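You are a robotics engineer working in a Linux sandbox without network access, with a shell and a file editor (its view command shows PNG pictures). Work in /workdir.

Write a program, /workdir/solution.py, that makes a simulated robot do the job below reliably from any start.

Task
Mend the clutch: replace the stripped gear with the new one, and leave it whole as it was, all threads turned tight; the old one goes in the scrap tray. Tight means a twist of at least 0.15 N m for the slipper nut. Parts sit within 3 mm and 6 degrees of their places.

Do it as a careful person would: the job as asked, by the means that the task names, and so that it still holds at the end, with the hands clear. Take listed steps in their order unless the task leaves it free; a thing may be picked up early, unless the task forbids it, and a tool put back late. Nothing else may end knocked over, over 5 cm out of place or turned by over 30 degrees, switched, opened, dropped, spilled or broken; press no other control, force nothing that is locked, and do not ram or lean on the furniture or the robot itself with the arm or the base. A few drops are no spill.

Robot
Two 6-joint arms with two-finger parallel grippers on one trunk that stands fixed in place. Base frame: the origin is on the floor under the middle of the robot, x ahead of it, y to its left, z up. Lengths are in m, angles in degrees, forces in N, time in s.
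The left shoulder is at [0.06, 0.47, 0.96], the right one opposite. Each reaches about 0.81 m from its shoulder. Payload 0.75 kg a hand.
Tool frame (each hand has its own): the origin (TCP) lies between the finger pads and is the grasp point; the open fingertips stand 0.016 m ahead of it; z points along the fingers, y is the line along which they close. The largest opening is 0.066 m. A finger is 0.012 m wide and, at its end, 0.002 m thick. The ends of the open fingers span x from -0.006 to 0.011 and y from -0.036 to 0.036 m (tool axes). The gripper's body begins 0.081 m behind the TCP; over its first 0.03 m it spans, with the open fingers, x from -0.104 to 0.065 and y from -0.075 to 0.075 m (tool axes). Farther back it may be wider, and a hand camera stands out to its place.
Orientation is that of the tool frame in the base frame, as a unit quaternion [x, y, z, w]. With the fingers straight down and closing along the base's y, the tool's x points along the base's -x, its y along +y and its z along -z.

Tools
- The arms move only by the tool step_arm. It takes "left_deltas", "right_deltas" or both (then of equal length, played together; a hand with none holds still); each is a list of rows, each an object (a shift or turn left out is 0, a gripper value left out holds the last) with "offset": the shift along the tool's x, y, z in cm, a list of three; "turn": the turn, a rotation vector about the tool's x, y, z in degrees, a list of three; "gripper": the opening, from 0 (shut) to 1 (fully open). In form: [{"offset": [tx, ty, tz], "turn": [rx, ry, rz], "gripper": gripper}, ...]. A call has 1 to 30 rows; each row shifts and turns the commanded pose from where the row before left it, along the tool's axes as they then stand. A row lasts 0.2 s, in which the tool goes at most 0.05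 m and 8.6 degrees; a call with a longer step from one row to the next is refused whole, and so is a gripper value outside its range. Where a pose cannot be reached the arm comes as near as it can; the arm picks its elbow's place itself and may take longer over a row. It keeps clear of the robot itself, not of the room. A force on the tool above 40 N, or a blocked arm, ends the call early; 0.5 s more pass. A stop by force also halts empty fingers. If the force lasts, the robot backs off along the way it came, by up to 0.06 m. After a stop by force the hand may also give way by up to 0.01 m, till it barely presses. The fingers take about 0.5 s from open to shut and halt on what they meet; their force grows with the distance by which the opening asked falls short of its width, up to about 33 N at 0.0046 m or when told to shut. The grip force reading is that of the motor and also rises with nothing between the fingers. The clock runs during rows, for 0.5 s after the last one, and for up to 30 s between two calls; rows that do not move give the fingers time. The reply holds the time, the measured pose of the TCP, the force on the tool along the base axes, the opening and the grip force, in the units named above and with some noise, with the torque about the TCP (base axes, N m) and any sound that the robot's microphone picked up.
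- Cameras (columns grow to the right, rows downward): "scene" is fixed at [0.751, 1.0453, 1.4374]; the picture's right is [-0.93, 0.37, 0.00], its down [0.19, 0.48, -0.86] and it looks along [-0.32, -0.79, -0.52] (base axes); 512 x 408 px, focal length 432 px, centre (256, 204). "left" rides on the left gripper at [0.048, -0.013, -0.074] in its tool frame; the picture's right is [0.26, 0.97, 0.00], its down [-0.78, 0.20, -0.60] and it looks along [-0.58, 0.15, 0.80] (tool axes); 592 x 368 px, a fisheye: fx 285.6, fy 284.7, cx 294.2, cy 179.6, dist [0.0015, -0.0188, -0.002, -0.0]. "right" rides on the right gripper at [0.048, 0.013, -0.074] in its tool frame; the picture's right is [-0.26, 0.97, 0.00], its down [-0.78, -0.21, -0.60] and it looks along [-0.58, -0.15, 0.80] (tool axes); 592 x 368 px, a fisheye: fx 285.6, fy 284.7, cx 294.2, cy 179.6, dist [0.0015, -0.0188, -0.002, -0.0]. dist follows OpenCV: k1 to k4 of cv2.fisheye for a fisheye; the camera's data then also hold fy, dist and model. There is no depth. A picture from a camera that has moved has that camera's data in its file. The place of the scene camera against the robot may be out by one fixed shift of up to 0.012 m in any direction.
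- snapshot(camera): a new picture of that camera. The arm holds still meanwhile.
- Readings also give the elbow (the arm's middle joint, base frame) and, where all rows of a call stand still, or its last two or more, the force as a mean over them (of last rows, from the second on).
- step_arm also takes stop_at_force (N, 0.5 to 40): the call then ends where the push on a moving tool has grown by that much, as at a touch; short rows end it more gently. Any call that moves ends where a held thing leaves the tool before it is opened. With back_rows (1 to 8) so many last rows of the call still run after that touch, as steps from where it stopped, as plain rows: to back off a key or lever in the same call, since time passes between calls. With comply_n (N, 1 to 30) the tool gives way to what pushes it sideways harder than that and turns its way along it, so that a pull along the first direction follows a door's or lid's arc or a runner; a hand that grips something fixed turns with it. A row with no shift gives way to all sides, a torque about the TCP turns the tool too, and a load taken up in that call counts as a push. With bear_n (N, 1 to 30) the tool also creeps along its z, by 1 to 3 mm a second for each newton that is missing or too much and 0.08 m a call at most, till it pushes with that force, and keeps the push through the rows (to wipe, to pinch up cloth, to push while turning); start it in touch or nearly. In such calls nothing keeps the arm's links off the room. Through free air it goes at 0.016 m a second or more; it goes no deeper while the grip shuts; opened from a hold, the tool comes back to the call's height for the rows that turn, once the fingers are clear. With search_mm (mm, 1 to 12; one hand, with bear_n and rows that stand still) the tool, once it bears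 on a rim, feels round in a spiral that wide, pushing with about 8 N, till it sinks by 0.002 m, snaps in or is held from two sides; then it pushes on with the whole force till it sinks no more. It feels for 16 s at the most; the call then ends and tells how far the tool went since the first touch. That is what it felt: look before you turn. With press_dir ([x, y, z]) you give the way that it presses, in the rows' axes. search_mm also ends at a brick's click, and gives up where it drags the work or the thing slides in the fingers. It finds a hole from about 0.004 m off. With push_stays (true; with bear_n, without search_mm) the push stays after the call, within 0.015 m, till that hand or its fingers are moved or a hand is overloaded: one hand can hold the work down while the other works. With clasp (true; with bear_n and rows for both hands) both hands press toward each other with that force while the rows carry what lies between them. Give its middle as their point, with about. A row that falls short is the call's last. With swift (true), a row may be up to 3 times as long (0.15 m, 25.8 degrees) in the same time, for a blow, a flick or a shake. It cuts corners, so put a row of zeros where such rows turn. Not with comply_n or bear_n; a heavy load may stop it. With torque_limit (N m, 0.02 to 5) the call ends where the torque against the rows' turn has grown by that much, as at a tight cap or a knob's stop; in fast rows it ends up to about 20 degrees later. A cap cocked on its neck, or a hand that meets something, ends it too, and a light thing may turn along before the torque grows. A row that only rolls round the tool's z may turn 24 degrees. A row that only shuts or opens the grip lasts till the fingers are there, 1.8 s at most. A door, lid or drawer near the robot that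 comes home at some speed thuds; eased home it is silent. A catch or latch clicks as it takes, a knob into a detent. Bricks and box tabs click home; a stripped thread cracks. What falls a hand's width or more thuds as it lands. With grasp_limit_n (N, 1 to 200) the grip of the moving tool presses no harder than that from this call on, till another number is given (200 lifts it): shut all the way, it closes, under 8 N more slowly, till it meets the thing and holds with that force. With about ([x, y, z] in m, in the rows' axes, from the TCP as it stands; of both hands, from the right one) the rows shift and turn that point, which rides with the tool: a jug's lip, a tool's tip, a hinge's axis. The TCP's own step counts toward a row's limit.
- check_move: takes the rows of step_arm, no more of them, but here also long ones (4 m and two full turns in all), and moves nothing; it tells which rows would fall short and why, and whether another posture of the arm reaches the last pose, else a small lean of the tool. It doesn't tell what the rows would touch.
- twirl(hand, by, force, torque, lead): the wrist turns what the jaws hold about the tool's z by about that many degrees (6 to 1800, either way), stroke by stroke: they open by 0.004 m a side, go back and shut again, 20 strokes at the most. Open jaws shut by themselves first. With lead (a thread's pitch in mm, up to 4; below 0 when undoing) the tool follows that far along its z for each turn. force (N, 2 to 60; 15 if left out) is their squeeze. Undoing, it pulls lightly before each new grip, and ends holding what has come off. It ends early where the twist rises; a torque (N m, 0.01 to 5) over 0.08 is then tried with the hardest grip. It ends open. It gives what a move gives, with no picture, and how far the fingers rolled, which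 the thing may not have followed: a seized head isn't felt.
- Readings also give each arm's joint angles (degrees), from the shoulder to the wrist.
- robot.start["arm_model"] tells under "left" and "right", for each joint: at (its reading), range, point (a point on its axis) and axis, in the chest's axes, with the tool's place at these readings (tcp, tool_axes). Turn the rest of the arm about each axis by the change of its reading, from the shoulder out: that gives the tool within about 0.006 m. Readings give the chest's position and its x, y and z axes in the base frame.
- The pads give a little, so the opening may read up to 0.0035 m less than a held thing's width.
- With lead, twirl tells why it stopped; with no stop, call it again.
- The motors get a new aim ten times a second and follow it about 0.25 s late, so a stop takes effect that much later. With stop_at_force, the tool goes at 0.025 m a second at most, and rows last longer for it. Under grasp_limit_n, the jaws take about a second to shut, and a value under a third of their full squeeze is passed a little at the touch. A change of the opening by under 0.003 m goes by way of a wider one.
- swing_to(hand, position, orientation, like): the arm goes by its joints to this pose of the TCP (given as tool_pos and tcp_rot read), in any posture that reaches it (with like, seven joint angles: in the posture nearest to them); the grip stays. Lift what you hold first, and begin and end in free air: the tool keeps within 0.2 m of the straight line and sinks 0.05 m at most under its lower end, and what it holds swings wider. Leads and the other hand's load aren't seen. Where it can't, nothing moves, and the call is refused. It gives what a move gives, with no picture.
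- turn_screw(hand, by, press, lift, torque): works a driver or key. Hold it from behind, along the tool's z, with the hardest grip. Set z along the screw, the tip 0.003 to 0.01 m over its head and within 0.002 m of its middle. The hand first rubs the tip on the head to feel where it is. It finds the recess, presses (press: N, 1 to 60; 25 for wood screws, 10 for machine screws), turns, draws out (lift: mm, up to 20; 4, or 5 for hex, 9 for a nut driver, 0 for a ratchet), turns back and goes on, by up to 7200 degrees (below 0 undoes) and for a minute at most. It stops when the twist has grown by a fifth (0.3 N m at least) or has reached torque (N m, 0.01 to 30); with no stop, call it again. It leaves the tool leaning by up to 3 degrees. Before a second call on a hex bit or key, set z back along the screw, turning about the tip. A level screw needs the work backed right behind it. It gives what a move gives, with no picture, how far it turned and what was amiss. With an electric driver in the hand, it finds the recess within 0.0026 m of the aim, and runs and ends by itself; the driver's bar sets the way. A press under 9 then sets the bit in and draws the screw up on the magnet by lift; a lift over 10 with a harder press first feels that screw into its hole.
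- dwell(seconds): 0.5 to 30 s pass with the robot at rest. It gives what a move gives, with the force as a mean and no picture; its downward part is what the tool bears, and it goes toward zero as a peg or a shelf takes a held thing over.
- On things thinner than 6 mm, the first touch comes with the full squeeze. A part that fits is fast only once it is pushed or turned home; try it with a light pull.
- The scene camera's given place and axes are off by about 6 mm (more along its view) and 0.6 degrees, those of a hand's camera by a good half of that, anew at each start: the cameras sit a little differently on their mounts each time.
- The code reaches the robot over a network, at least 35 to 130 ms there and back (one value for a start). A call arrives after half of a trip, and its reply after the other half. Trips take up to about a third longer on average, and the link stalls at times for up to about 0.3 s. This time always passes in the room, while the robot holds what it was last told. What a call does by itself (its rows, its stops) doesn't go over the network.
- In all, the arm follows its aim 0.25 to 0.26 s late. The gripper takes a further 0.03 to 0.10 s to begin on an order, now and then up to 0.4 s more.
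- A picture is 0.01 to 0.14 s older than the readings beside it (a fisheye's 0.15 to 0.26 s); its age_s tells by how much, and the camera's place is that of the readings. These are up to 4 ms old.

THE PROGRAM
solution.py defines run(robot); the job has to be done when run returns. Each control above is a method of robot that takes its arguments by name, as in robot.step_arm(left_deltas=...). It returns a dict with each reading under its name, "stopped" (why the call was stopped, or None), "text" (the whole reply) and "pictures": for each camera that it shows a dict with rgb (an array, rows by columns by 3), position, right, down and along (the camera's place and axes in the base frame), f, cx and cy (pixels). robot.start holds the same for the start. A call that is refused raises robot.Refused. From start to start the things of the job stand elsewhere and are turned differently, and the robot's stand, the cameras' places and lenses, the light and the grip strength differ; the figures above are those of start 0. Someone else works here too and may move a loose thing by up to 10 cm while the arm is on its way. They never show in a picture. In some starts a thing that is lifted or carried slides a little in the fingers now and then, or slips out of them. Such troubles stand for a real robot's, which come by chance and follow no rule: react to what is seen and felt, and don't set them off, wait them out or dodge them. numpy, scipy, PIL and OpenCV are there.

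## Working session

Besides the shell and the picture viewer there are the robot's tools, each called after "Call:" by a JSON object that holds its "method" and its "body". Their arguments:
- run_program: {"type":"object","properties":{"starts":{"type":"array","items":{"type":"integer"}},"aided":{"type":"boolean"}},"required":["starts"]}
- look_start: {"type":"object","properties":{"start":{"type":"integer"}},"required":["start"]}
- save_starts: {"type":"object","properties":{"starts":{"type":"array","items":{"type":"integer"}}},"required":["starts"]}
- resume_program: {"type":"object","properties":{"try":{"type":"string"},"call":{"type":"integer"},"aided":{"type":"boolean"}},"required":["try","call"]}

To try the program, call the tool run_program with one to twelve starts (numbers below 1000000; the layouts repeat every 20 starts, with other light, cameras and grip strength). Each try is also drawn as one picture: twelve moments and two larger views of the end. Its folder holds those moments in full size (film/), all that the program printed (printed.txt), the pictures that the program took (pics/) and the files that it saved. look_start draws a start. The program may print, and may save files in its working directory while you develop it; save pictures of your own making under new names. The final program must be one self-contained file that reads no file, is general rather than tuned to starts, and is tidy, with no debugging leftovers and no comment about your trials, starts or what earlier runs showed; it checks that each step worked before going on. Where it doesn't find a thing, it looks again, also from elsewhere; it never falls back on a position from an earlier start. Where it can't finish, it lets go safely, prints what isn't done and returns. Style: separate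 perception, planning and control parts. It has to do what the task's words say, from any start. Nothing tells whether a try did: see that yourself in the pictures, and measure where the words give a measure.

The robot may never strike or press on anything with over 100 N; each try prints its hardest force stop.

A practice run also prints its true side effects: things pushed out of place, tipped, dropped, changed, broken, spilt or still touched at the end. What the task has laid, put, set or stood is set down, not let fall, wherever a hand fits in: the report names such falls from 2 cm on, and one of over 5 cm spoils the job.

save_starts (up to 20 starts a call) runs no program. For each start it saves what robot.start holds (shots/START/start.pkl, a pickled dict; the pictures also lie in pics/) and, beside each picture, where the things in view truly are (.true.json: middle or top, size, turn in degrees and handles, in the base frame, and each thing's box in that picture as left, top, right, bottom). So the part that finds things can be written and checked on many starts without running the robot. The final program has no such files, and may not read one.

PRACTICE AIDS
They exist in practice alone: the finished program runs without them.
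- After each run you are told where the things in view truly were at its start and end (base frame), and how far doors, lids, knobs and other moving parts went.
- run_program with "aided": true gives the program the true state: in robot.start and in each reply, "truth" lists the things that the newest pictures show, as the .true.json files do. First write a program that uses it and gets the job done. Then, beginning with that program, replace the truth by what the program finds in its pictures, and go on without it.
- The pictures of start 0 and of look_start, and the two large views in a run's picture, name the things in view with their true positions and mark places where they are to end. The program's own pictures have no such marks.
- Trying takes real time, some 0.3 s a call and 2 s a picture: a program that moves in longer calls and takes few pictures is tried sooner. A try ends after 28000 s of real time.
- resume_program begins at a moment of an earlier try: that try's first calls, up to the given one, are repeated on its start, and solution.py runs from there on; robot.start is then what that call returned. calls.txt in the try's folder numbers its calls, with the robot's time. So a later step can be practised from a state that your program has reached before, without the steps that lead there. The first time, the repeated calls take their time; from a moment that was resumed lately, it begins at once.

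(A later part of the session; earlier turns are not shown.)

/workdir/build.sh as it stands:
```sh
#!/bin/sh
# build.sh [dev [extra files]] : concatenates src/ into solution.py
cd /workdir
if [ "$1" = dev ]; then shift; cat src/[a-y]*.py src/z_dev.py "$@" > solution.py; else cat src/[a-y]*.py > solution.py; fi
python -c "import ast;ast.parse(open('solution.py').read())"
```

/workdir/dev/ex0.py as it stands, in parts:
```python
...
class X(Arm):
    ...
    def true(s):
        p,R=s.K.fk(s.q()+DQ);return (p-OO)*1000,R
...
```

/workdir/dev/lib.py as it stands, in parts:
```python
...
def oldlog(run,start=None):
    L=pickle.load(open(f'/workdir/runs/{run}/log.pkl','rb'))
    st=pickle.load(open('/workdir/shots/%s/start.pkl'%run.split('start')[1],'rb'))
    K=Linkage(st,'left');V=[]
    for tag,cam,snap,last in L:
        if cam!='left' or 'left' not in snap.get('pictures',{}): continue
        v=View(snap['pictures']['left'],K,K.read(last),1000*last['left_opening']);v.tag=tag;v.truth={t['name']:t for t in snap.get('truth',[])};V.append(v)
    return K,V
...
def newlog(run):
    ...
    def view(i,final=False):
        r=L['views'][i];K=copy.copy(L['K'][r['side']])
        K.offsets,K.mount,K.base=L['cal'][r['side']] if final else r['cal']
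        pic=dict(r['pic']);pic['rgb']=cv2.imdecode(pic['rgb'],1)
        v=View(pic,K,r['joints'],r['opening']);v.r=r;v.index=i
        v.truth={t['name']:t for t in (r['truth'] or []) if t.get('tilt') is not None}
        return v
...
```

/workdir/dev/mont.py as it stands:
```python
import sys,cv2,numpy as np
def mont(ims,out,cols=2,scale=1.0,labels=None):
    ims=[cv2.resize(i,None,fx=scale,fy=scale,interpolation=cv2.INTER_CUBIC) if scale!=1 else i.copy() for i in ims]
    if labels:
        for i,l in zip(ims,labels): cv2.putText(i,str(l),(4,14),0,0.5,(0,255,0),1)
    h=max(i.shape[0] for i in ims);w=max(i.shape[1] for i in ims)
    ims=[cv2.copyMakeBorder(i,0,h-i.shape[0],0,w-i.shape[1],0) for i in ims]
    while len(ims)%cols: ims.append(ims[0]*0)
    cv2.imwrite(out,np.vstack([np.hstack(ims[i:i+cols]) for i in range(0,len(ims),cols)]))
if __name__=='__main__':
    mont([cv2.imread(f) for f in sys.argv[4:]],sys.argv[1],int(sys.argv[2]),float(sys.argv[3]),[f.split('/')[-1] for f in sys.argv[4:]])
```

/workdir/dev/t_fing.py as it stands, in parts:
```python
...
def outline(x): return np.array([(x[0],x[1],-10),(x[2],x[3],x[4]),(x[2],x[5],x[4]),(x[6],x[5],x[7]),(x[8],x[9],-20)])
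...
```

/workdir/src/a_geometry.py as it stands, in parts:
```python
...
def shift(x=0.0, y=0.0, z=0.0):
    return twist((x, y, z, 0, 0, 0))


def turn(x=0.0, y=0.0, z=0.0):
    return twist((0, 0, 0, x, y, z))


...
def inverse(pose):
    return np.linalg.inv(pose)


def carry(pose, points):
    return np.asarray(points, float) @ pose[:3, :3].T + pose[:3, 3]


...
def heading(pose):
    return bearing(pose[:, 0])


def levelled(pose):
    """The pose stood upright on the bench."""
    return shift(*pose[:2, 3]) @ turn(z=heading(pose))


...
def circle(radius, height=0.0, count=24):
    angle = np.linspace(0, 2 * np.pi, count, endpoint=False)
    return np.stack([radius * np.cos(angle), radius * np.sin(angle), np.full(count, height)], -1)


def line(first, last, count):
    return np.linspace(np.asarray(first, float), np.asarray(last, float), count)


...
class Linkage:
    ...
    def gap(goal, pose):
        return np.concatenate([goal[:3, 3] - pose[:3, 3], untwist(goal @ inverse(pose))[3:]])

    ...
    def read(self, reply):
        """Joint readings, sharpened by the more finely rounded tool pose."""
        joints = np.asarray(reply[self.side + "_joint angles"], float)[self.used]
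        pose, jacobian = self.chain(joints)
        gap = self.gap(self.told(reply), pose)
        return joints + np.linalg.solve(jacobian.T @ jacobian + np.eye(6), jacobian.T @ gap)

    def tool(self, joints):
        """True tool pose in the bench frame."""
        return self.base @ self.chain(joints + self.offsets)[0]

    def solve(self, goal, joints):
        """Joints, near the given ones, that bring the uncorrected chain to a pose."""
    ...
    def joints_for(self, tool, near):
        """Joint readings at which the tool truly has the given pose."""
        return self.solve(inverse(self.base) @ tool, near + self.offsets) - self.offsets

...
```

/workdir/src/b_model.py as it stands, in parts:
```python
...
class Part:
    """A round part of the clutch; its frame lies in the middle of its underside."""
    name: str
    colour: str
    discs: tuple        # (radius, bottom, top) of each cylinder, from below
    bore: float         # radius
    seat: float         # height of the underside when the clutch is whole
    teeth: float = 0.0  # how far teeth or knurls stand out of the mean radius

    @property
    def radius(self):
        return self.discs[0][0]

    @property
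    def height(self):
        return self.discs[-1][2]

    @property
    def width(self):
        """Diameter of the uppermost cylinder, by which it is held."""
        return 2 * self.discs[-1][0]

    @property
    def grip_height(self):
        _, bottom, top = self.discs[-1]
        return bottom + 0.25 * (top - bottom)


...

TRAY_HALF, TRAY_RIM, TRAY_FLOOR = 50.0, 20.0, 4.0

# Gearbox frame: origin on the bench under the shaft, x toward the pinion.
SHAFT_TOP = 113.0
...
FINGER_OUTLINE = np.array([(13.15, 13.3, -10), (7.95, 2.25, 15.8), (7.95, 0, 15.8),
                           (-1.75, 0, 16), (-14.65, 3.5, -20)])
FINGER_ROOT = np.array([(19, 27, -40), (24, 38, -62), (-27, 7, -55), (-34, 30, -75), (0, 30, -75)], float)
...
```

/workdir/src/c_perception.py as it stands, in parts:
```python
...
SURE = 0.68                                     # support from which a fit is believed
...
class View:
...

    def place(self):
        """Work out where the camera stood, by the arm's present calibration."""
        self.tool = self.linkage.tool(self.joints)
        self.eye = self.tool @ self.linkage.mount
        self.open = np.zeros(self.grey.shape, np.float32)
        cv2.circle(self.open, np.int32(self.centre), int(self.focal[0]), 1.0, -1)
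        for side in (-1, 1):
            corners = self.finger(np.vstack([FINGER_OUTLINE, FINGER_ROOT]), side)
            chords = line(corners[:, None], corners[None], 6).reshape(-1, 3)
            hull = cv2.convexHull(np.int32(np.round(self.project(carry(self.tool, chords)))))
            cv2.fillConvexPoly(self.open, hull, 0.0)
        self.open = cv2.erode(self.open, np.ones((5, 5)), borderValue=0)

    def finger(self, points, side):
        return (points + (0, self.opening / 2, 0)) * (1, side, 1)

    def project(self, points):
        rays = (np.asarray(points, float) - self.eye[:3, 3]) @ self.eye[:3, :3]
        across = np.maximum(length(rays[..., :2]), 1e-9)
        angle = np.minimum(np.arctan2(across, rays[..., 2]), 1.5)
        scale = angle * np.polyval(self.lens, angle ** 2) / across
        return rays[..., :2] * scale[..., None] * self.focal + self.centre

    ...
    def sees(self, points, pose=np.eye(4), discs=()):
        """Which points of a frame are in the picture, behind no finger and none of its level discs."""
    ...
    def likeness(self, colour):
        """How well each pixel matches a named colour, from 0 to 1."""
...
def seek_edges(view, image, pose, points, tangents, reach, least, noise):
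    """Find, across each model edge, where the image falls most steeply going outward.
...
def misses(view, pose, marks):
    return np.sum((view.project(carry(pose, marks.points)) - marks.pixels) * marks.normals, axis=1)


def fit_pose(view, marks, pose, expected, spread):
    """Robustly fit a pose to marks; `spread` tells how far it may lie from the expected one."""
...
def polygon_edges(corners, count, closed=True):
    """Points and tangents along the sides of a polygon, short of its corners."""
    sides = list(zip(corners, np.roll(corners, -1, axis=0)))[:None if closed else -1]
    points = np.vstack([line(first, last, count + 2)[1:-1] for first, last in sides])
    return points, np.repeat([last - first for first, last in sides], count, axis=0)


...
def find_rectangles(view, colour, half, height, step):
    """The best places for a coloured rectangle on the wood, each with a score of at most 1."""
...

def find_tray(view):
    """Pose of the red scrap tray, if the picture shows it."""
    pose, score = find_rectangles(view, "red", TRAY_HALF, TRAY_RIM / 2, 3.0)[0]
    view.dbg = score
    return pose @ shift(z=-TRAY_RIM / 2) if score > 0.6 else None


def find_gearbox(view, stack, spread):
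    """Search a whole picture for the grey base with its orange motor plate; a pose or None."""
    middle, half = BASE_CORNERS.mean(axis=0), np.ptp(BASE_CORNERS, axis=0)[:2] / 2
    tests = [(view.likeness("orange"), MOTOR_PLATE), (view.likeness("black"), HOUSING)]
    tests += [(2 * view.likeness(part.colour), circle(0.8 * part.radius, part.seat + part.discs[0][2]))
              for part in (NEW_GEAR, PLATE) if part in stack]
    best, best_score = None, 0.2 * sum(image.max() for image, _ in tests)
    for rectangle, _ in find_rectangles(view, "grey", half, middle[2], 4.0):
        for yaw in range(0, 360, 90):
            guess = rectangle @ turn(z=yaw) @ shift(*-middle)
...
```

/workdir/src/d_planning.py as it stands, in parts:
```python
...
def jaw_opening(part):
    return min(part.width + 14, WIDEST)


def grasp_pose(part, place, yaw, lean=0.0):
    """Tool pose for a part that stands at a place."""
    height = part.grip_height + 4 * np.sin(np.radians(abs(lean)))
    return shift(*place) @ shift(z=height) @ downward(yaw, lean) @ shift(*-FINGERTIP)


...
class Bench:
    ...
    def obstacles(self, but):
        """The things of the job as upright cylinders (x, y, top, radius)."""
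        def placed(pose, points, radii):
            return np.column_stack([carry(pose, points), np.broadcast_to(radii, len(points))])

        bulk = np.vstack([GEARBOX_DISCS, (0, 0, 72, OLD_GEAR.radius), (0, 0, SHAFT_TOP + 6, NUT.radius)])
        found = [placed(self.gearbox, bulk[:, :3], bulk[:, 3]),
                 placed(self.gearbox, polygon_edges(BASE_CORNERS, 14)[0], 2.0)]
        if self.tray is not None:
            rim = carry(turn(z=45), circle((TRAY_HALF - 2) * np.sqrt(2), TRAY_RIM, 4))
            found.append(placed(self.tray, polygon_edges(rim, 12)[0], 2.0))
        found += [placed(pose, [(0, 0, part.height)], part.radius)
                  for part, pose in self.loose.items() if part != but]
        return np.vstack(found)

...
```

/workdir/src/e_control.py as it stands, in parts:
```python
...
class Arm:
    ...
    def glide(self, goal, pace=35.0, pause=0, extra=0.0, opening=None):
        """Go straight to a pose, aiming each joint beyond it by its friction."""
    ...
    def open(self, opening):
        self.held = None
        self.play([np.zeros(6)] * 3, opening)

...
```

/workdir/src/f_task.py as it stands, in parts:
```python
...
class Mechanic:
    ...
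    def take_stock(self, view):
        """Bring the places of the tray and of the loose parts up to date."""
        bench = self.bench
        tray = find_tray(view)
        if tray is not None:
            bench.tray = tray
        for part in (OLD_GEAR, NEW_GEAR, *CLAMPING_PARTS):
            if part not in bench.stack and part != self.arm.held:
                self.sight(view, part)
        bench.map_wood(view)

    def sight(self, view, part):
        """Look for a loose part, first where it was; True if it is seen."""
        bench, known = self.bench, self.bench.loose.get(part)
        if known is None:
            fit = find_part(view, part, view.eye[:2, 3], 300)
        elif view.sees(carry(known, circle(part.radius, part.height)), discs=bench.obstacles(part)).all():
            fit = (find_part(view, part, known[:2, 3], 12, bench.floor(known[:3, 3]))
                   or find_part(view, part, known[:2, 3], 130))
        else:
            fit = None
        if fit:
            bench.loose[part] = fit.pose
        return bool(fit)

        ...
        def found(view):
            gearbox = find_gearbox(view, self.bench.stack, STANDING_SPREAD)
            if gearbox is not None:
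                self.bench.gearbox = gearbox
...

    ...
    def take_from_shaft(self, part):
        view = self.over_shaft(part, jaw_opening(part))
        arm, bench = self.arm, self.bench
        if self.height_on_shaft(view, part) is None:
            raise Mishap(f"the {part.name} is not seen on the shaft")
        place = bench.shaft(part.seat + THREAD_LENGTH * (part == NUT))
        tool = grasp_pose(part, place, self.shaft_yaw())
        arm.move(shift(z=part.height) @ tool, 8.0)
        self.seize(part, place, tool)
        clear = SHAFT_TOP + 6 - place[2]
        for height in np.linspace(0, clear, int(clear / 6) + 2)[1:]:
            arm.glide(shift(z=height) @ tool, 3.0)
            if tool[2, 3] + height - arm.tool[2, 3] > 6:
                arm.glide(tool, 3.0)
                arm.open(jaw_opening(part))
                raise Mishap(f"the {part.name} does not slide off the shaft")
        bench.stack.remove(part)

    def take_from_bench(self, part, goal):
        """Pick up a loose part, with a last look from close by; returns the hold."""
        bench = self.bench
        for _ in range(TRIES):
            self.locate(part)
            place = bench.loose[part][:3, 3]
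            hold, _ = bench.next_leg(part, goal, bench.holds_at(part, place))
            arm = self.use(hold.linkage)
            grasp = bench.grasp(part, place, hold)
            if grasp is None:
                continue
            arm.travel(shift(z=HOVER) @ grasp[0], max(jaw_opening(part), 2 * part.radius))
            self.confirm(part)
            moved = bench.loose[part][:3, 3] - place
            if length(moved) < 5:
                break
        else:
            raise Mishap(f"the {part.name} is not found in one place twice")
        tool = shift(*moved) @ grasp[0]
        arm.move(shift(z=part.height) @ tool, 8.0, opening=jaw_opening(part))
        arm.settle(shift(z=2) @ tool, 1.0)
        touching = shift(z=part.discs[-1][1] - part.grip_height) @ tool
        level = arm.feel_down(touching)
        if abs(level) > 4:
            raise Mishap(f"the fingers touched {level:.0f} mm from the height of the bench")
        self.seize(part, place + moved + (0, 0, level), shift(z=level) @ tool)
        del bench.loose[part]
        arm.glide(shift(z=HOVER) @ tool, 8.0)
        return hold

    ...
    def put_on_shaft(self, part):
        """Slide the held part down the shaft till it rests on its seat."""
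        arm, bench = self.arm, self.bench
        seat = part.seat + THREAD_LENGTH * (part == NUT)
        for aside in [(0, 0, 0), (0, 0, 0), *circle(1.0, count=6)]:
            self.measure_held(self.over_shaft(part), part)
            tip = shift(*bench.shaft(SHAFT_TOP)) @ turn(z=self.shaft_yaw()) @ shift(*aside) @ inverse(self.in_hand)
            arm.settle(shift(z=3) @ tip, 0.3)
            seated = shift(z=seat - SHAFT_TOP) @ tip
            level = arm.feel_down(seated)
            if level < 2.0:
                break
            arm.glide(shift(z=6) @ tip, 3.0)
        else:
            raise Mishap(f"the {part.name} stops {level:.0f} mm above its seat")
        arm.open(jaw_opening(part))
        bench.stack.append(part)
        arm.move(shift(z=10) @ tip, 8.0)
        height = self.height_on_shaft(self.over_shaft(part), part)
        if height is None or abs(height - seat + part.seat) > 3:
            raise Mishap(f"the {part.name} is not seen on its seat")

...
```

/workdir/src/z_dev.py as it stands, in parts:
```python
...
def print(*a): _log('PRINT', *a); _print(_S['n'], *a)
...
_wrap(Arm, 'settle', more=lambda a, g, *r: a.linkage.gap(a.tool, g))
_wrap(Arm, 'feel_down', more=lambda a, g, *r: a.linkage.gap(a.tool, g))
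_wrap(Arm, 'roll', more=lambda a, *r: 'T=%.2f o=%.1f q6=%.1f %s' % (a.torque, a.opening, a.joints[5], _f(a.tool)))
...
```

View /tmp/m.png

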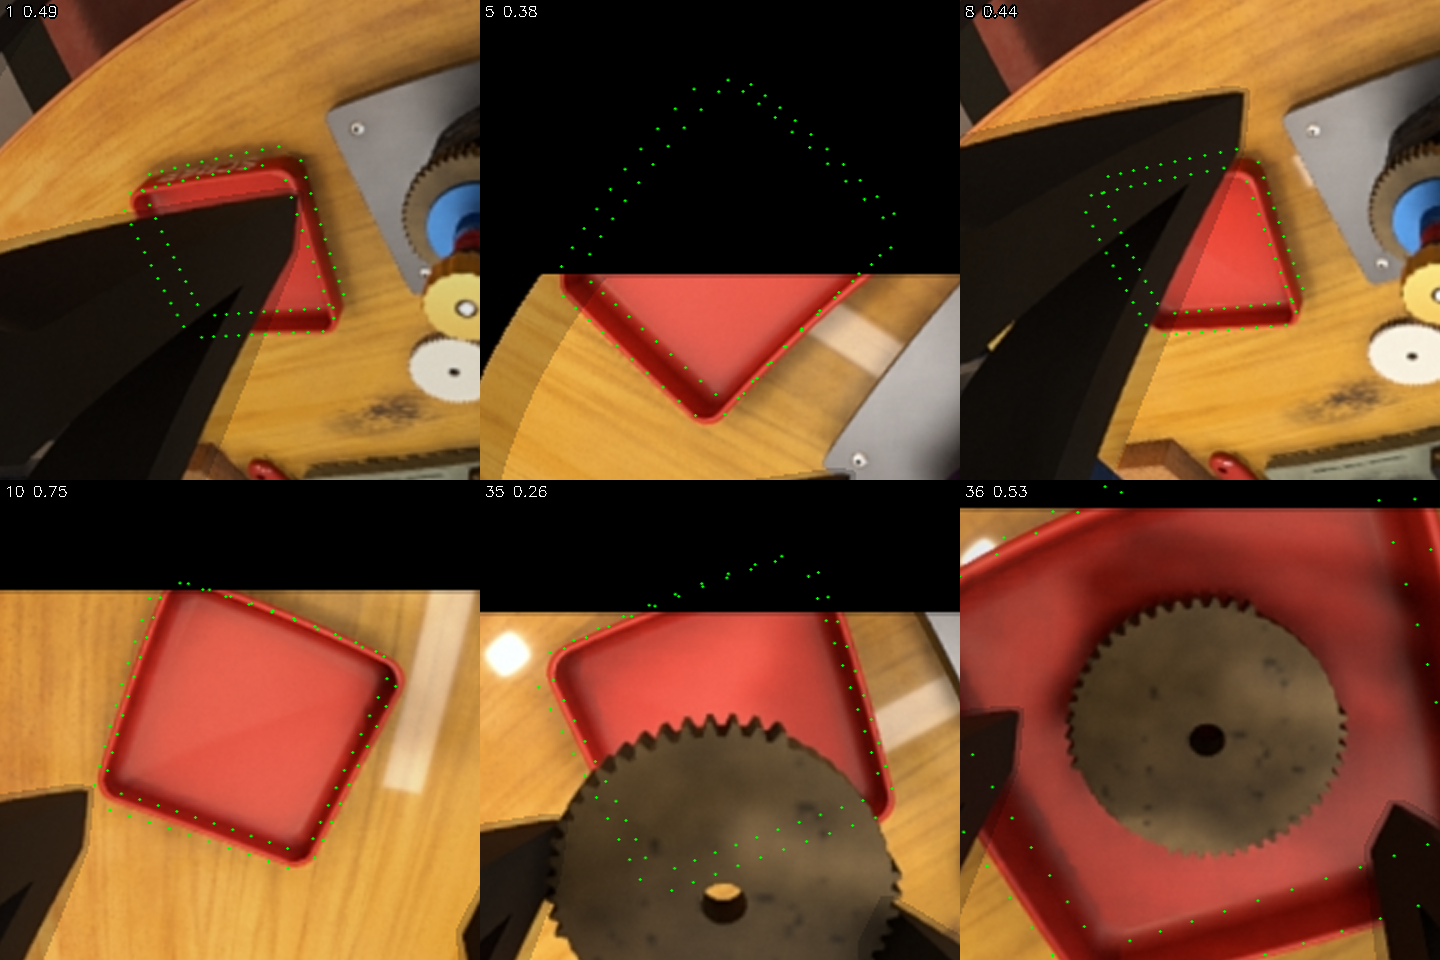

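```bash
cd /workdir && cat > /tmp/a.py <<'EOF'
import sys;sys.path.insert(0,'/workdir/dev')
from lib import *
L=newlog('013');ims=[]
for i in (0,9,32,41):
    v=L['view'](i,True);ims.append(np.uint8(v.rgb[...,::-1]))
mont(ims,'/tmp/m.png',2,1.0,[0,9,32,41])
import json
for s in (0,14,9,3):
    T={}
    for f in glob.glob(f'shots/{s}/*.true.json')+glob.glob(f'shots/{s}/pics/*.true.json'):
        j=json.load(open(f));j=j if isinstance(j,list) else j.get('things',j)
        for t in j: 
            if 'centre' in t: T[t['name']]=t
    g=np.array(T['slipper nut']['centre'])*1000*(1,1,0)+(0,0,850)
    print(s,g)
    if s in(0,14):
      for n,t in T.items(): print('  ',n,np.array(t['centre'])*1000-g,np.array(t['size'])*1000,t.get('yaw'))
EOF
python /tmp/a.py
```

```text
0 [318. 160. 850.]
   new gear [  87. -169.    4.] [53. 53.  8.] 28.0
   pressure plate [ 0.  0. 75.] [35. 35. 12.] -90.0
   slipper spring [ 0.  0. 88.] [14. 14. 14.] -90.0
   slipper nut [  0.   0. 108.] [25. 25. 10.] -90.0
   stripped gear [ 0.  0. 65.] [53. 53.  8.] -90.0Traceback (most recent call last):
  File "/tmp/a.py", line 17, in <module>
    for n,t in T.items(): print('  ',n,np.array(t['centre'])*1000-g,np.array(t['size'])*1000,t.get('yaw'))
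                                                                             ~^^^^^^^^
KeyError: 'size'
```

```bash
cd /workdir && sed -i "s/np.array(t\['size'\])/np.array(t.get('size',0))/" /tmp/a.py && python /tmp/a.py
```

```text
0 [318. 160. 850.]
   new gear [  87. -169.    4.] [53. 53.  8.] 28.0
   pressure plate [ 0.  0. 75.] [35. 35. 12.] -90.0
   slipper spring [ 0.  0. 88.] [14. 14. 14.] -90.0
   slipper nut [  0.   0. 108.] [25. 25. 10.] -90.0
   stripped gear [ 0.  0. 65.] [53. 53.  8.] -90.0
   steering wheel [198. 146. 152.] 0 None
   steering trim knob [239. 158. 193.] 0 None
   transmitter power switch [239. 207. 192.] 0 None
   radio transmitter [242. 172. 116.] [134.  76. 232.] -90.0
   throttle trigger [242. 199. 101.] 0 None
   gearbox [10.  0. 56.] [124. 104. 113.] -90.0
   yellow-ringed spare front wheel [192.  40.  17.] [69. 69. 35.] -90.0
   clutch leaflet [ 17. 409. 133.] [420. 193. 265.] -92.0
   truing lever [ 258. -107.  155.] 0 None
   truer arbor [ 265. -130.   70.] 0 None
14 [368. 260. 850.]
   new gear [125. -63.   4.] [53. 53.  8.] -61.0
   pressure plate [ 0.  0. 75.] [35. 35. 12.] -90.0
   slipper nut [  0.   0. 108.] [25. 25. 10.] -90.0
   stripped gear [ 0.  0. 65.] [53. 53.  8.] -90.0
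   steering wheel [198. 146. 152.] 0 None
   gearbox [10.  0. 56.] [124. 104. 113.] -90.0
   steering trim knob [239. 158. 193.] 0 None
   transmitter power switch [239. 207. 192.] 0 None
   radio transmitter [242. 172. 116.] [134.  76. 232.] -90.0
   scrap tray [  11. -144.   10.] [100. 100.  20.] -104.0
   yellow-ringed spare front wheel [192.  40.  17.] [69. 69. 35.] -90.0
9 [318.  60. 850.]
3 [368. 110. 850.]
```

View /tmp/m.png

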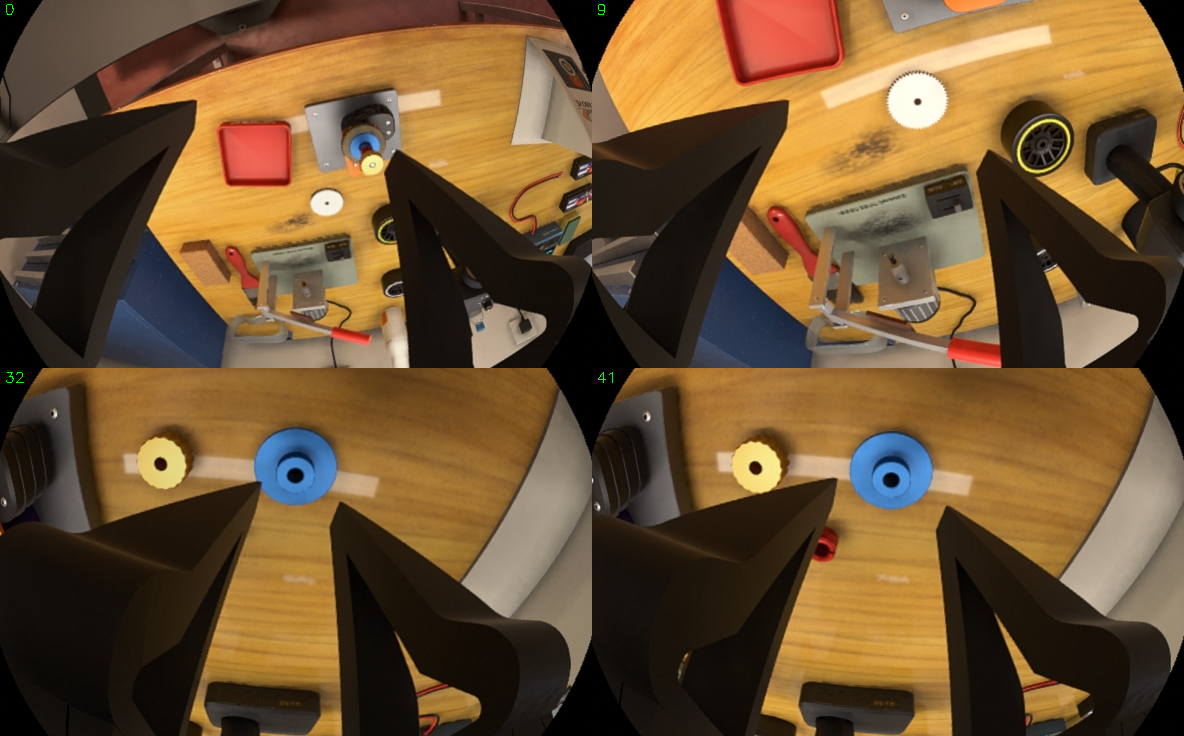

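```bash
cd /workdir && cat > /tmp/a.py <<'EOF'
import sys;sys.path.insert(0,'/workdir/dev')
from lib import *
L=newlog('013');K=L['K']['left'];K.offsets,K.mount,K.base=L['cal']['left']
for c in L['calls']:
    if 104<c['n']<120 or 165<c['n']<171 or 318<c['n']<338 or 415<c['n']<422:
        qt=K.joints_for(c['goal'],c['q']);qc=K.solve(c['cmd'],c['q'])
        print(c['n'],c['where'].split('/')[-1][:6],'err',K.gap(c['tool'],c['goal'])[:3],'q-qt',(c['q']-qt)[:5],'q-qc',(c['q']-qc)[:5],'dq',(c['q']-c['q0'])[:5],c['F'][2])
EOF
python /tmp/a.py
```

```text
105 settle err [-0.79  0.32  1.09] q-qt [ 0.09 -0.02 -0.19 -0.1   0.5 ] q-qc [ 0.52  0.23 -0.42 -0.27  0.71] dq [ 0.    0.04 -0.07 -0.09  0.34] -1.3
106 settle err [-0.7   0.32  1.18] q-qt [ 0.08 -0.02 -0.21 -0.11  0.51] q-qc [ 0.55  0.3  -0.63 -0.41  0.86] dq [-0.01 -0.   -0.02 -0.    0.  ] -1.2
107 settle err [-0.07 -0.17  1.18] q-qt [ 0.06 -0.05 -0.17 -0.05  0.22] q-qc [ 0.53  0.26 -0.68 -0.38  0.71] dq [-0.02 -0.03  0.04  0.06 -0.29] 0.2
108 settle err [ 0.03 -0.18  1.07] q-qt [ 0.05 -0.05 -0.15 -0.05  0.17] q-qc [ 0.49  0.18 -0.62 -0.36  0.69] dq [-0.01 -0.    0.02 -0.   -0.06] 0.8
109 settle err [ 0.13 -0.18  1.07] q-qt [ 0.04 -0.04 -0.16 -0.06  0.16] q-qc [ 0.48  0.18 -0.62 -0.38  0.7 ] dq [-0.01  0.01 -0.01 -0.   -0.01] 0.1
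110 settle err [ 0.12 -0.07  1.06] q-qt [ 0.05 -0.04 -0.16 -0.1   0.18] q-qc [ 0.48  0.19 -0.68 -0.44  0.74] dq [ 0.01  0.   -0.   -0.04  0.02] 0.2
111 settle err [ 0.22 -0.07  1.06] q-qt [ 0.04 -0.03 -0.17 -0.1   0.18] q-qc [ 0.5   0.2  -0.72 -0.49  0.75] dq [-0.01  0.01 -0.01 -0.   -0.01] 1.4
112 settle err [0.35 0.59 0.7 ] q-qt [-0.15 -0.04 -0.08  0.1   0.13] q-qc [ 0.29  0.2  -0.68 -0.31  0.72] dq [-0.2  -0.02  0.09  0.2  -0.05] -0.3
113 settle err [0.54 0.79 0.69] q-qt [-0.15 -0.03 -0.1   0.    0.14] q-qc [-0.12  0.18 -0.52 -0.08  0.73] dq [ 0.01  0.02 -0.02 -0.1   0.01] -1.2
114 settle err [0.54 0.79 0.69] q-qt [-0.15 -0.03 -0.1   0.    0.14] q-qc [-0.16  0.21 -0.56 -0.21  0.74] dq [0. 0. 0. 0. 0.] -0.3
115 settle err [0.54 0.7  0.78] q-qt [-0.14 -0.03 -0.11  0.    0.15] q-qc [-0.2   0.2  -0.57 -0.2   0.74] dq [ 0.01 -0.   -0.01  0.    0.  ] -1.7
116 settle err [0.64 0.7  0.78] q-qt [-0.15 -0.02 -0.13  0.    0.14] q-qc [-0.24  0.2  -0.62 -0.19  0.74] dq [-0.01  0.01 -0.01 -0.   -0.01] 0.4
117 settle err [0.54 0.6  0.69] q-qt [-0.13 -0.02 -0.12  0.01  0.14] q-qc [-0.26  0.22 -0.64 -0.18  0.74] dq [ 0.02  0.01  0.01  0.01 -0.01] -0.4
118 settle err [0.54 0.6  0.69] q-qt [-0.13 -0.02 -0.12  0.01  0.14] q-qc [-0.27  0.24 -0.63 -0.16  0.74] dq [0. 0. 0. 0. 0.] 0.7
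119 settle err [0.54 0.51 0.69] q-qt [-0.12 -0.01 -0.12  0.01  0.13] q-qc [-0.28  0.25 -0.64 -0.14  0.74] dq [ 0.01  0.01 -0.01  0.   -0.  ] 1.1
166 set_do err [-1.02 -0.07  2.14] q-qt [-0.01 -0.52  0.18  0.15  0.11] q-qc [ 0.45 -0.61 -0.89  0.15  1.04] dq [ -0.09   6.61  12.98  -0.07 -20.02] 2.5
167 set_do err [-1.85  0.63  1.97] q-qt [-0.02 -0.69  0.46  0.03 -0.01] q-qc [ 0.26 -0.93 -0.56  0.04  0.95] dq [-0.01  3.23  2.79 -0.12 -6.03] 2.6
168 feel_d err [-1.66  0.32  0.64] q-qt [-0.02 -0.26  0.19  0.12  0.22] q-qc [ 0.24 -0.71  0.1   0.05  1.13] dq [-0.    0.5  -0.22  0.08  0.13] 0.4
169 feel_d err [ 0.16 -0.55  2.73] q-qt [-0.02 -0.45 -0.05  0.21  0.21] q-qc [ 0.24 -0.9  -0.52  0.21  1.17] dq [-0.    0.12 -0.06  0.09 -0.5 ] 1.7
170 feel_d err [-2.35  0.42  0.02] q-qt [ 0.02 -0.14  0.18  0.1   0.39] q-qc [ 0.26 -0.18 -0.01  0.11  0.88] dq [ 0.04 -0.03  0.03 -0.11  0.72] -2.2
319 settle err [ 1.58 -0.37  2.5 ] q-qt [ 0.   -0.1  -0.32 -0.22  0.07] q-qc [ 0.    0.05 -1.53 -0.22  1.44] dq [ 0.01  0.57  0.27 -0.38 -0.73] 1.7
320 settle err [0.17 0.03 0.23] q-qt [ 0.02 -0.07  0.08 -0.1  -0.11] q-qc [ 0.04  0.44 -1.23 -0.44  1.28] dq [ 0.02  0.03  0.4   0.12 -0.18] 1.4
321 feel_d err [ 0.15  0.24 -0.19] q-qt [-0.02 -0.17  0.36 -0.03 -0.41] q-qc [ 0.04  0.13 -0.86 -0.3   0.97] dq [-0.04  0.03  0.47  0.07 -0.63] 1.8
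322 feel_d err [-0.04  0.42  0.92] q-qt [-0.02 -0.23  0.24 -0.03 -0.13] q-qc [-0.04 -0.08 -0.54 -0.23  1.05] dq [-0.    0.11  0.08  0.   -0.09] 2.4
323 feel_d err [-0.04  0.42  3.33] q-qt [-0.02 -0.38  0.04 -0.03  0.22] q-qc [-0.04 -0.24 -0.88 -0.23  1.59] dq [-0.    0.01  0.    0.   -0.01] 6.2
324 feel_d err [0.07 0.52 0.59] q-qt [ 0.   -0.08  0.03 -0.13  0.08] q-qc [-0.03  0.32 -0.76 -0.33  1.26] dq [ 0.02  0.09 -0.28 -0.1   0.35] 0.0
325 settle err [ 0.26  0.52 -1.41] q-qt [-0.01  0.06  0.16 -0.14 -0.22] q-qc [ 0.    0.89 -0.61 -0.41  0.96] dq [-0.01  0.01 -0.02 -0.   -0.01] 0.0
326 settle err [ 0.26  0.43 -1.31] q-qt [-0.    0.06  0.15 -0.14 -0.22] q-qc [-0.02  0.93 -0.58 -0.45  0.89] dq [ 0.01 -0.   -0.01  0.    0.  ] -1.4
327 settle err [ 0.26  0.43 -1.12] q-qt [-0.    0.04  0.15 -0.14 -0.21] q-qc [-0.01  0.92 -0.54 -0.49  0.85] dq [ 0.   -0.02 -0.   -0.    0.01] -2.0
328 settle err [ 0.06  0.52 -0.91] q-qt [ 0.01  0.02  0.15 -0.15 -0.13] q-qc [ 0.    0.86 -0.51 -0.53  0.87] dq [ 0.01 -0.02 -0.   -0.01  0.08] -2.2
329 settle err [ 0.26  0.51 -0.72] q-qt [-0.    0.03  0.08 -0.15 -0.1 ] q-qc [ 0.02  0.84 -0.54 -0.57  0.88] dq [-0.01  0.01 -0.06 -0.    0.04] -0.8
330 settle err [-1.03 -0.01 -0.26] q-qt [-0.01 -0.03  0.11  0.23  0.08] q-qc [-0.01  0.81 -0.55 -0.22  1.05] dq [-0.01 -0.06  0.03  0.38  0.18] -0.9
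331 settle err [0.47 0.32 0.27] q-qt [ 0.02  0.01 -0.07 -0.22  0.05] q-qc [ 0.01  0.7  -0.66 -0.31  1.27] dq [ 0.03  0.04 -0.18 -0.45 -0.03] 0.3
332 settle err [ 0.37 -0.99  0.2 ] q-qt [ 0.    0.01 -0.05  0.15 -0.2 ] q-qc [ 0.06  0.78 -1.04 -0.27  1.05] dq [-0.02 -0.    0.02  0.37 -0.25] -0.4
333 settle err [ 0.58 -0.68  0.2 ] q-qt [-0.   -0.01 -0.01  0.05 -0.23] q-qc [ 0.01  0.76 -1.   -0.03  0.77] dq [-0.   -0.02  0.04 -0.1  -0.03] 0.9
334 settle err [ 0.58 -0.68  0.2 ] q-qt [-0.   -0.01 -0.01  0.05 -0.23] q-qc [ 0.    0.71 -0.94 -0.04  0.72] dq [0. 0. 0. 0. 0.] -0.8
335 settle err [-0.84  1.4   0.31] q-qt [-0.01 -0.02 -0.02 -0.13  0.48] q-qc [-0.    0.69 -0.96 -0.2   1.38] dq [-0.01 -0.01 -0.   -0.18  0.71] -1.3
336 settle err [-0.05  0.72  0.1 ] q-qt [-0.01  0.02 -0.06 -0.12  0.22] q-qc [-0.02  0.71 -1.02 -0.47  1.49] dq [-0.    0.05 -0.04  0.01 -0.26] -0.2
337 settle err [0.34 0.44 0.19] q-qt [-0.    0.03 -0.09 -0.16  0.12] q-qc [-0.02  0.81 -1.16 -0.54  1.47] dq [ 0.01  0.01 -0.03 -0.04 -0.1 ] -0.2
416 feel_d err [ 1.53 -0.92  1.69] q-qt [-0.05 -0.01 -0.32  0.07 -0.08] q-qc [-0.01 -0.13 -0.73  0.04  0.66] dq [-0.04  0.03  0.12  0.02 -0.58] 2.2
417 feel_d err [ 0.72 -0.51  2.  ] q-qt [-0.05 -0.11 -0.25  0.1   0.07] q-qc [-0.07 -0.4  -0.66  0.1   0.82] dq [ 0.    0.01  0.42  0.03 -0.31] 5.8
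418 feel_d err [ 1.3  -0.29  1.79] q-qt [-0.04 -0.05 -0.28 -0.07  0.03] q-qc [-0.05 -0.56 -0.69 -0.07  0.77] dq [ 0.01  0.18  0.31 -0.17 -0.5 ] 3.5
419 feel_d err [ 0.88 -0.37  0.82] q-qt [-0.02  0.17 -0.39 -0.03  0.29] q-qc [-0.01 -0.22 -0.8  -0.3   1.03] dq [ 0.02  0.35  0.23  0.04 -0.2 ] 5.9
420 feel_d err [ 0.78 -0.37  3.22] q-qt [-0.01  0.05 -0.7  -0.02  0.75] q-qc [ 0.04  0.11 -1.12 -0.21  1.49] dq [ 0.01  0.    0.02  0.   -0.  ] 3.1
421 feel_d err [ 0.78 -0.26 -0.  ] q-qt [-0.01  0.14 -0.18 -0.05  0.03] q-qc [ 0.05  0.52 -0.59 -0.22  0.78] dq [ 0.   -0.07  0.1  -0.03 -0.12] 1.5
```

```bash
cd /workdir && python - <<'EOF'
import re
def sub(f,a,b,cnt=1):
    s=open(f).read();assert a in s,(f,a[:50]);open(f,'w').write(s.replace(a,b,cnt))
open('dev/ed.py','w').write('''def sub(f,a,b,cnt=1):
    f='/workdir/src/'+[x for x in __import__('os').listdir('/workdir/src') if x[0]==f][0]
    s=open(f).read();assert a in s,(f,a[:60]);open(f,'w').write(s.replace(a,b,cnt))
def fn(f,name,new):
    """replace the def called name (with its body) by new text"""
    import ast
    f='/workdir/src/'+[x for x in __import__('os').listdir('/workdir/src') if x[0]==f][0]
    s=open(f).read();n=[n for n in ast.walk(ast.parse(s)) if isinstance(n,ast.FunctionDef) and n.name==name];assert len(n)==1,(name,len(n));n=n[0]
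    L=s.split('\\n');a=min([n.lineno]+[d.lineno for d in n.decorator_list])
    if new: L[a-1:n.end_lineno]=new.strip('\\n').split('\\n')
    else: L[a-1:n.end_lineno+(1 if n.col_offset else 2)]=[]
    open(f,'w').write('\\n'.join(L))
''')
EOF
python - <<'EOF'
import sys;sys.path.insert(0,'/workdir/dev')
from ed import *
fn('b','width','''
    @property
    def width(self):
        return 2 * self.radius
''')
fn('b','grip_height','''
    @property
    def grip_height(self):
        """Parts are held low, so that the shaft's tip steers them without tilting them."""
        return 0.25 * self.discs[0][2]
''')
sub('b','TRAY_HALF, TRAY_RIM, TRAY_FLOOR = 50.0, 20.0, 4.0\n','''TRAY_HALF, TRAY_RIM, TRAY_FLOOR = 50.0, 20.0, 4.0
TRAY_CORNERS = carry(turn(z=45), circle(TRAY_HALF * np.sqrt(2), TRAY_RIM, 4))
''')
fn('c','place','''
    def place(self):
        """Work out where the camera stood, by the arm's present calibration."""
        self.tool = self.linkage.tool(self.joints)
        self.eye = self.tool @ self.linkage.mount
        self.open = np.zeros(self.grey.shape, np.float32)
        cv2.circle(self.open, np.int32(self.centre), int(self.focal[0]), 1.0, -1)
        self.open = cv2.erode(self.open, np.ones((5, 5)), borderValue=0)
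        for side in (-1, 1):
            self.hide(carry(self.tool, self.finger(np.vstack([FINGER_OUTLINE, FINGER_ROOT]), side)))

    def hide(self, corners):
        """Leave out what lies behind a convex body."""
        chords = line(corners[:, None], corners[None], 6).reshape(-1, 3)
        hull = cv2.convexHull(np.int32(np.round(self.project(chords))))
        cv2.fillConvexPoly(self.open, hull, 0.0)
        cv2.polylines(self.open, [hull], True, 0.0, 4)
''')
fn('c','find_tray','''
def find_tray(view):
    """Pose of the red scrap tray, if the picture shows enough of its outline."""
    pose = guess = levelled(find_rectangles(view, "red", TRAY_HALF, TRAY_RIM / 2, 4.0)[0][0])
    rim, tangents = polygon_edges(TRAY_CORNERS, 12)
    redness = view.rgb[..., 0] / (view.rgb[..., 1] + 10)
    for image, reach in ((view.likeness("red"), 14), (view.likeness("red"), 6), (np.minimum(redness, 2.5), 3)):
        facing = np.cross(tangents, carry(inverse(pose), view.eye[:3, 3]) - rim)[:, 2:] < 0
        points = np.where(facing, rim * (0.95, 0.95, 0), rim)
        seen = view.sees(points, pose)
        marks = seek_edges(view, image, pose, points[seen], tangents[seen], reach, 0.15, 1.0)
        pose, doubt = fit_pose(view, marks, pose, guess, (15, 15, 0.1, 0.1, 0.1, 10))
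    support = np.sum(np.abs(misses(view, pose, marks)) < 2.0) / max(seen.sum(), 18)
    view.dbg = (support, seen.sum(), np.trace(doubt[:2, :2]), pose)
    return pose if support > SURE and np.trace(doubt[:2, :2]) < 1 else None
''')
sub('d','''            rim = carry(turn(z=45), circle((TRAY_HALF - 2) * np.sqrt(2), TRAY_RIM, 4))
            found.append(placed(self.tray, polygon_edges(rim, 12)[0], 2.0))
''','''            found.append(placed(self.tray, polygon_edges(TRAY_CORNERS * (0.96, 0.96, 1), 12)[0], 2.0))
''')
fn('e','feel_down','''
    def feel_down(self, goal, beyond=10.0):
        """Lower the tool to a pose and beyond till something bears it; returns its height over the pose."""
        height = self.tool[2, 3] - goal[2, 3]
        for level in np.arange(height - 2.5, -beyond - 2.5, -2.5):
            self.glide(shift(z=level) @ goal, 3.0)
            before, height = height, self.tool[2, 3] - goal[2, 3]
            if height - level > 4.5 and before - height < 0.8:
                self.glide(shift(z=height) @ goal, 5.0)
                break
        return height
''')
sub('f','''        bench = self.bench
        tray = find_tray(view)
''','''        bench, held = self.bench, self.arm.held
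        if held:
            view.hide(carry(view.tool @ self.in_hand, np.vstack([circle(held.radius + 3, z) for z in (0, held.height)])))
        tray = find_tray(view)
''')
sub('f','discs=bench.obstacles(part)).all():','discs=bench.obstacles(part)).mean() > 0.7:')
sub('f','max(jaw_opening(part), 2 * part.radius))','jaw_opening(part))')
sub('f','for aside in [(0, 0, 0), (0, 0, 0), *circle(1.0, count=6)]:','for aside in [(0, 0, 0), (0, 0, 0)]:')
EOF
cat > dev/t_tray.py <<'EOF'
import sys;sys.path.insert(0,'/workdir/dev')
from lib import *
CAL=pickle.load(open('dev/cal.pkl','rb'))
def show(V):
    for v in V:
        r=find_tray(v);d=v.dbg
        print('  %s%.2f/%d/%.1f%s'%('*' if r is not None else ' ',*d[:3],np.round([*d[3][:2,3],heading(d[3])%90]).astype(int) if d[0]>.5 else ''),end='')
    print()
for run in list(CAL)[1:]:
    K,V=oldlog(run);K.offsets,K.mount,G=CAL[run];K.base=levelled(G)@inverse(G)@K.base
    for v in V: v.place()
    print(run);show(V)
L=newlog('013');V=[L['view'](i,True) for i in (0,1,3,4,5,6,7,8,9,10,34,35,36,37,38)]
v=V[11];v.hide(carry(v.tool@v.r['in_hand'],np.vstack([circle(29.3,z) for z in(0,8)])))
show(V)
EOF
python dev/t_tray.py
```

```text
012_start9
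   0.00/4/450.0  *1.00/38/0.6[ 328 -197   58]  *1.00/30/0.9[ 323 -197   57]   1.00/22/1.0[ 323 -197   58]  *1.00/35/0.3[ 329 -200   59]   0.00/18/450.0   0.00/7/450.0   0.00/7/450.0  *1.00/48/0.4[ 327 -198   59]
012_start1
   1.00/25/1.1[ 449 -100   33]  *1.00/34/0.8[ 444 -102   33]  *0.98/48/0.5[446 -99  33]  *1.00/48/0.6[449 -99  33]   0.50/9/5.3   0.61/11/1.3[ 447 -104   33]   0.25/48/225.3   0.89/18/1.1[ 448 -102   33]   0.33/48/1.0
012_start2
   0.00/12/450.0  *1.00/35/0.5[ 301 -116   21]  *1.00/48/0.4[ 302 -114   22]   1.00/28/1.0[ 302 -113   21]  *1.00/31/0.4[ 301 -115   22]   0.00/6/450.0   0.00/5/450.0   0.00/7/450.0  *1.00/37/0.5[ 303 -114   21]
012_start3
  *1.00/36/0.5[ 321 -155   87]   0.89/16/1.9[ 323 -155   89]  *1.00/48/0.5[ 321 -152   88]   0.96/24/1.2[ 319 -153   86]  *1.00/34/0.4[ 322 -155   88]   0.00/6/450.0   0.00/4/450.0   0.00/5/450.0  *0.94/48/0.4[ 325 -154   88]
012_start14
  *0.87/38/0.5[372 112  76]  *0.88/48/0.3[372 112  75]  *0.93/40/0.3[371 115  76]  *0.77/48/0.4[372 114  78]  *0.84/31/0.3[376 111  74]  *1.00/24/0.2[370 114  76]   0.15/48/14.9  *1.00/20/0.3[369 113  75]  *0.80/30/0.2[372 113  76]
012_start10
  *1.00/33/0.5[ 371 -131   10]   0.00/7/450.0  *1.00/48/0.5[ 371 -129   10]  *0.92/39/0.6[ 370 -129   10]  *0.91/22/0.7[ 375 -129   12]   0.00/12/450.0   0.00/11/450.0   0.00/1/450.0  *1.00/29/0.5[ 376 -130   10]
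  *0.98/48/0.3[374 112  76]  *0.71/31/0.3[375 110  77]  *0.81/26/0.3[374 111  76]   0.61/11/1.2[372 111  76]  *1.00/21/0.1[372 111  76]   0.12/48/19.3  *0.78/14/0.8[372 113  76]  *0.96/23/0.4[370 111  75]  *1.00/28/0.1[373 112  76]  *1.00/44/0.1[374 113  76]  *1.00/32/0.1[373 112  76]  *0.94/17/0.2[374 111  75]  *1.00/31/0.0[373 111  76]   0.39/8/2.3  *1.00/28/0.2[373 112  76]
```

```bash
cd /workdir && ./build.sh dev
```

```text
(no output)
```

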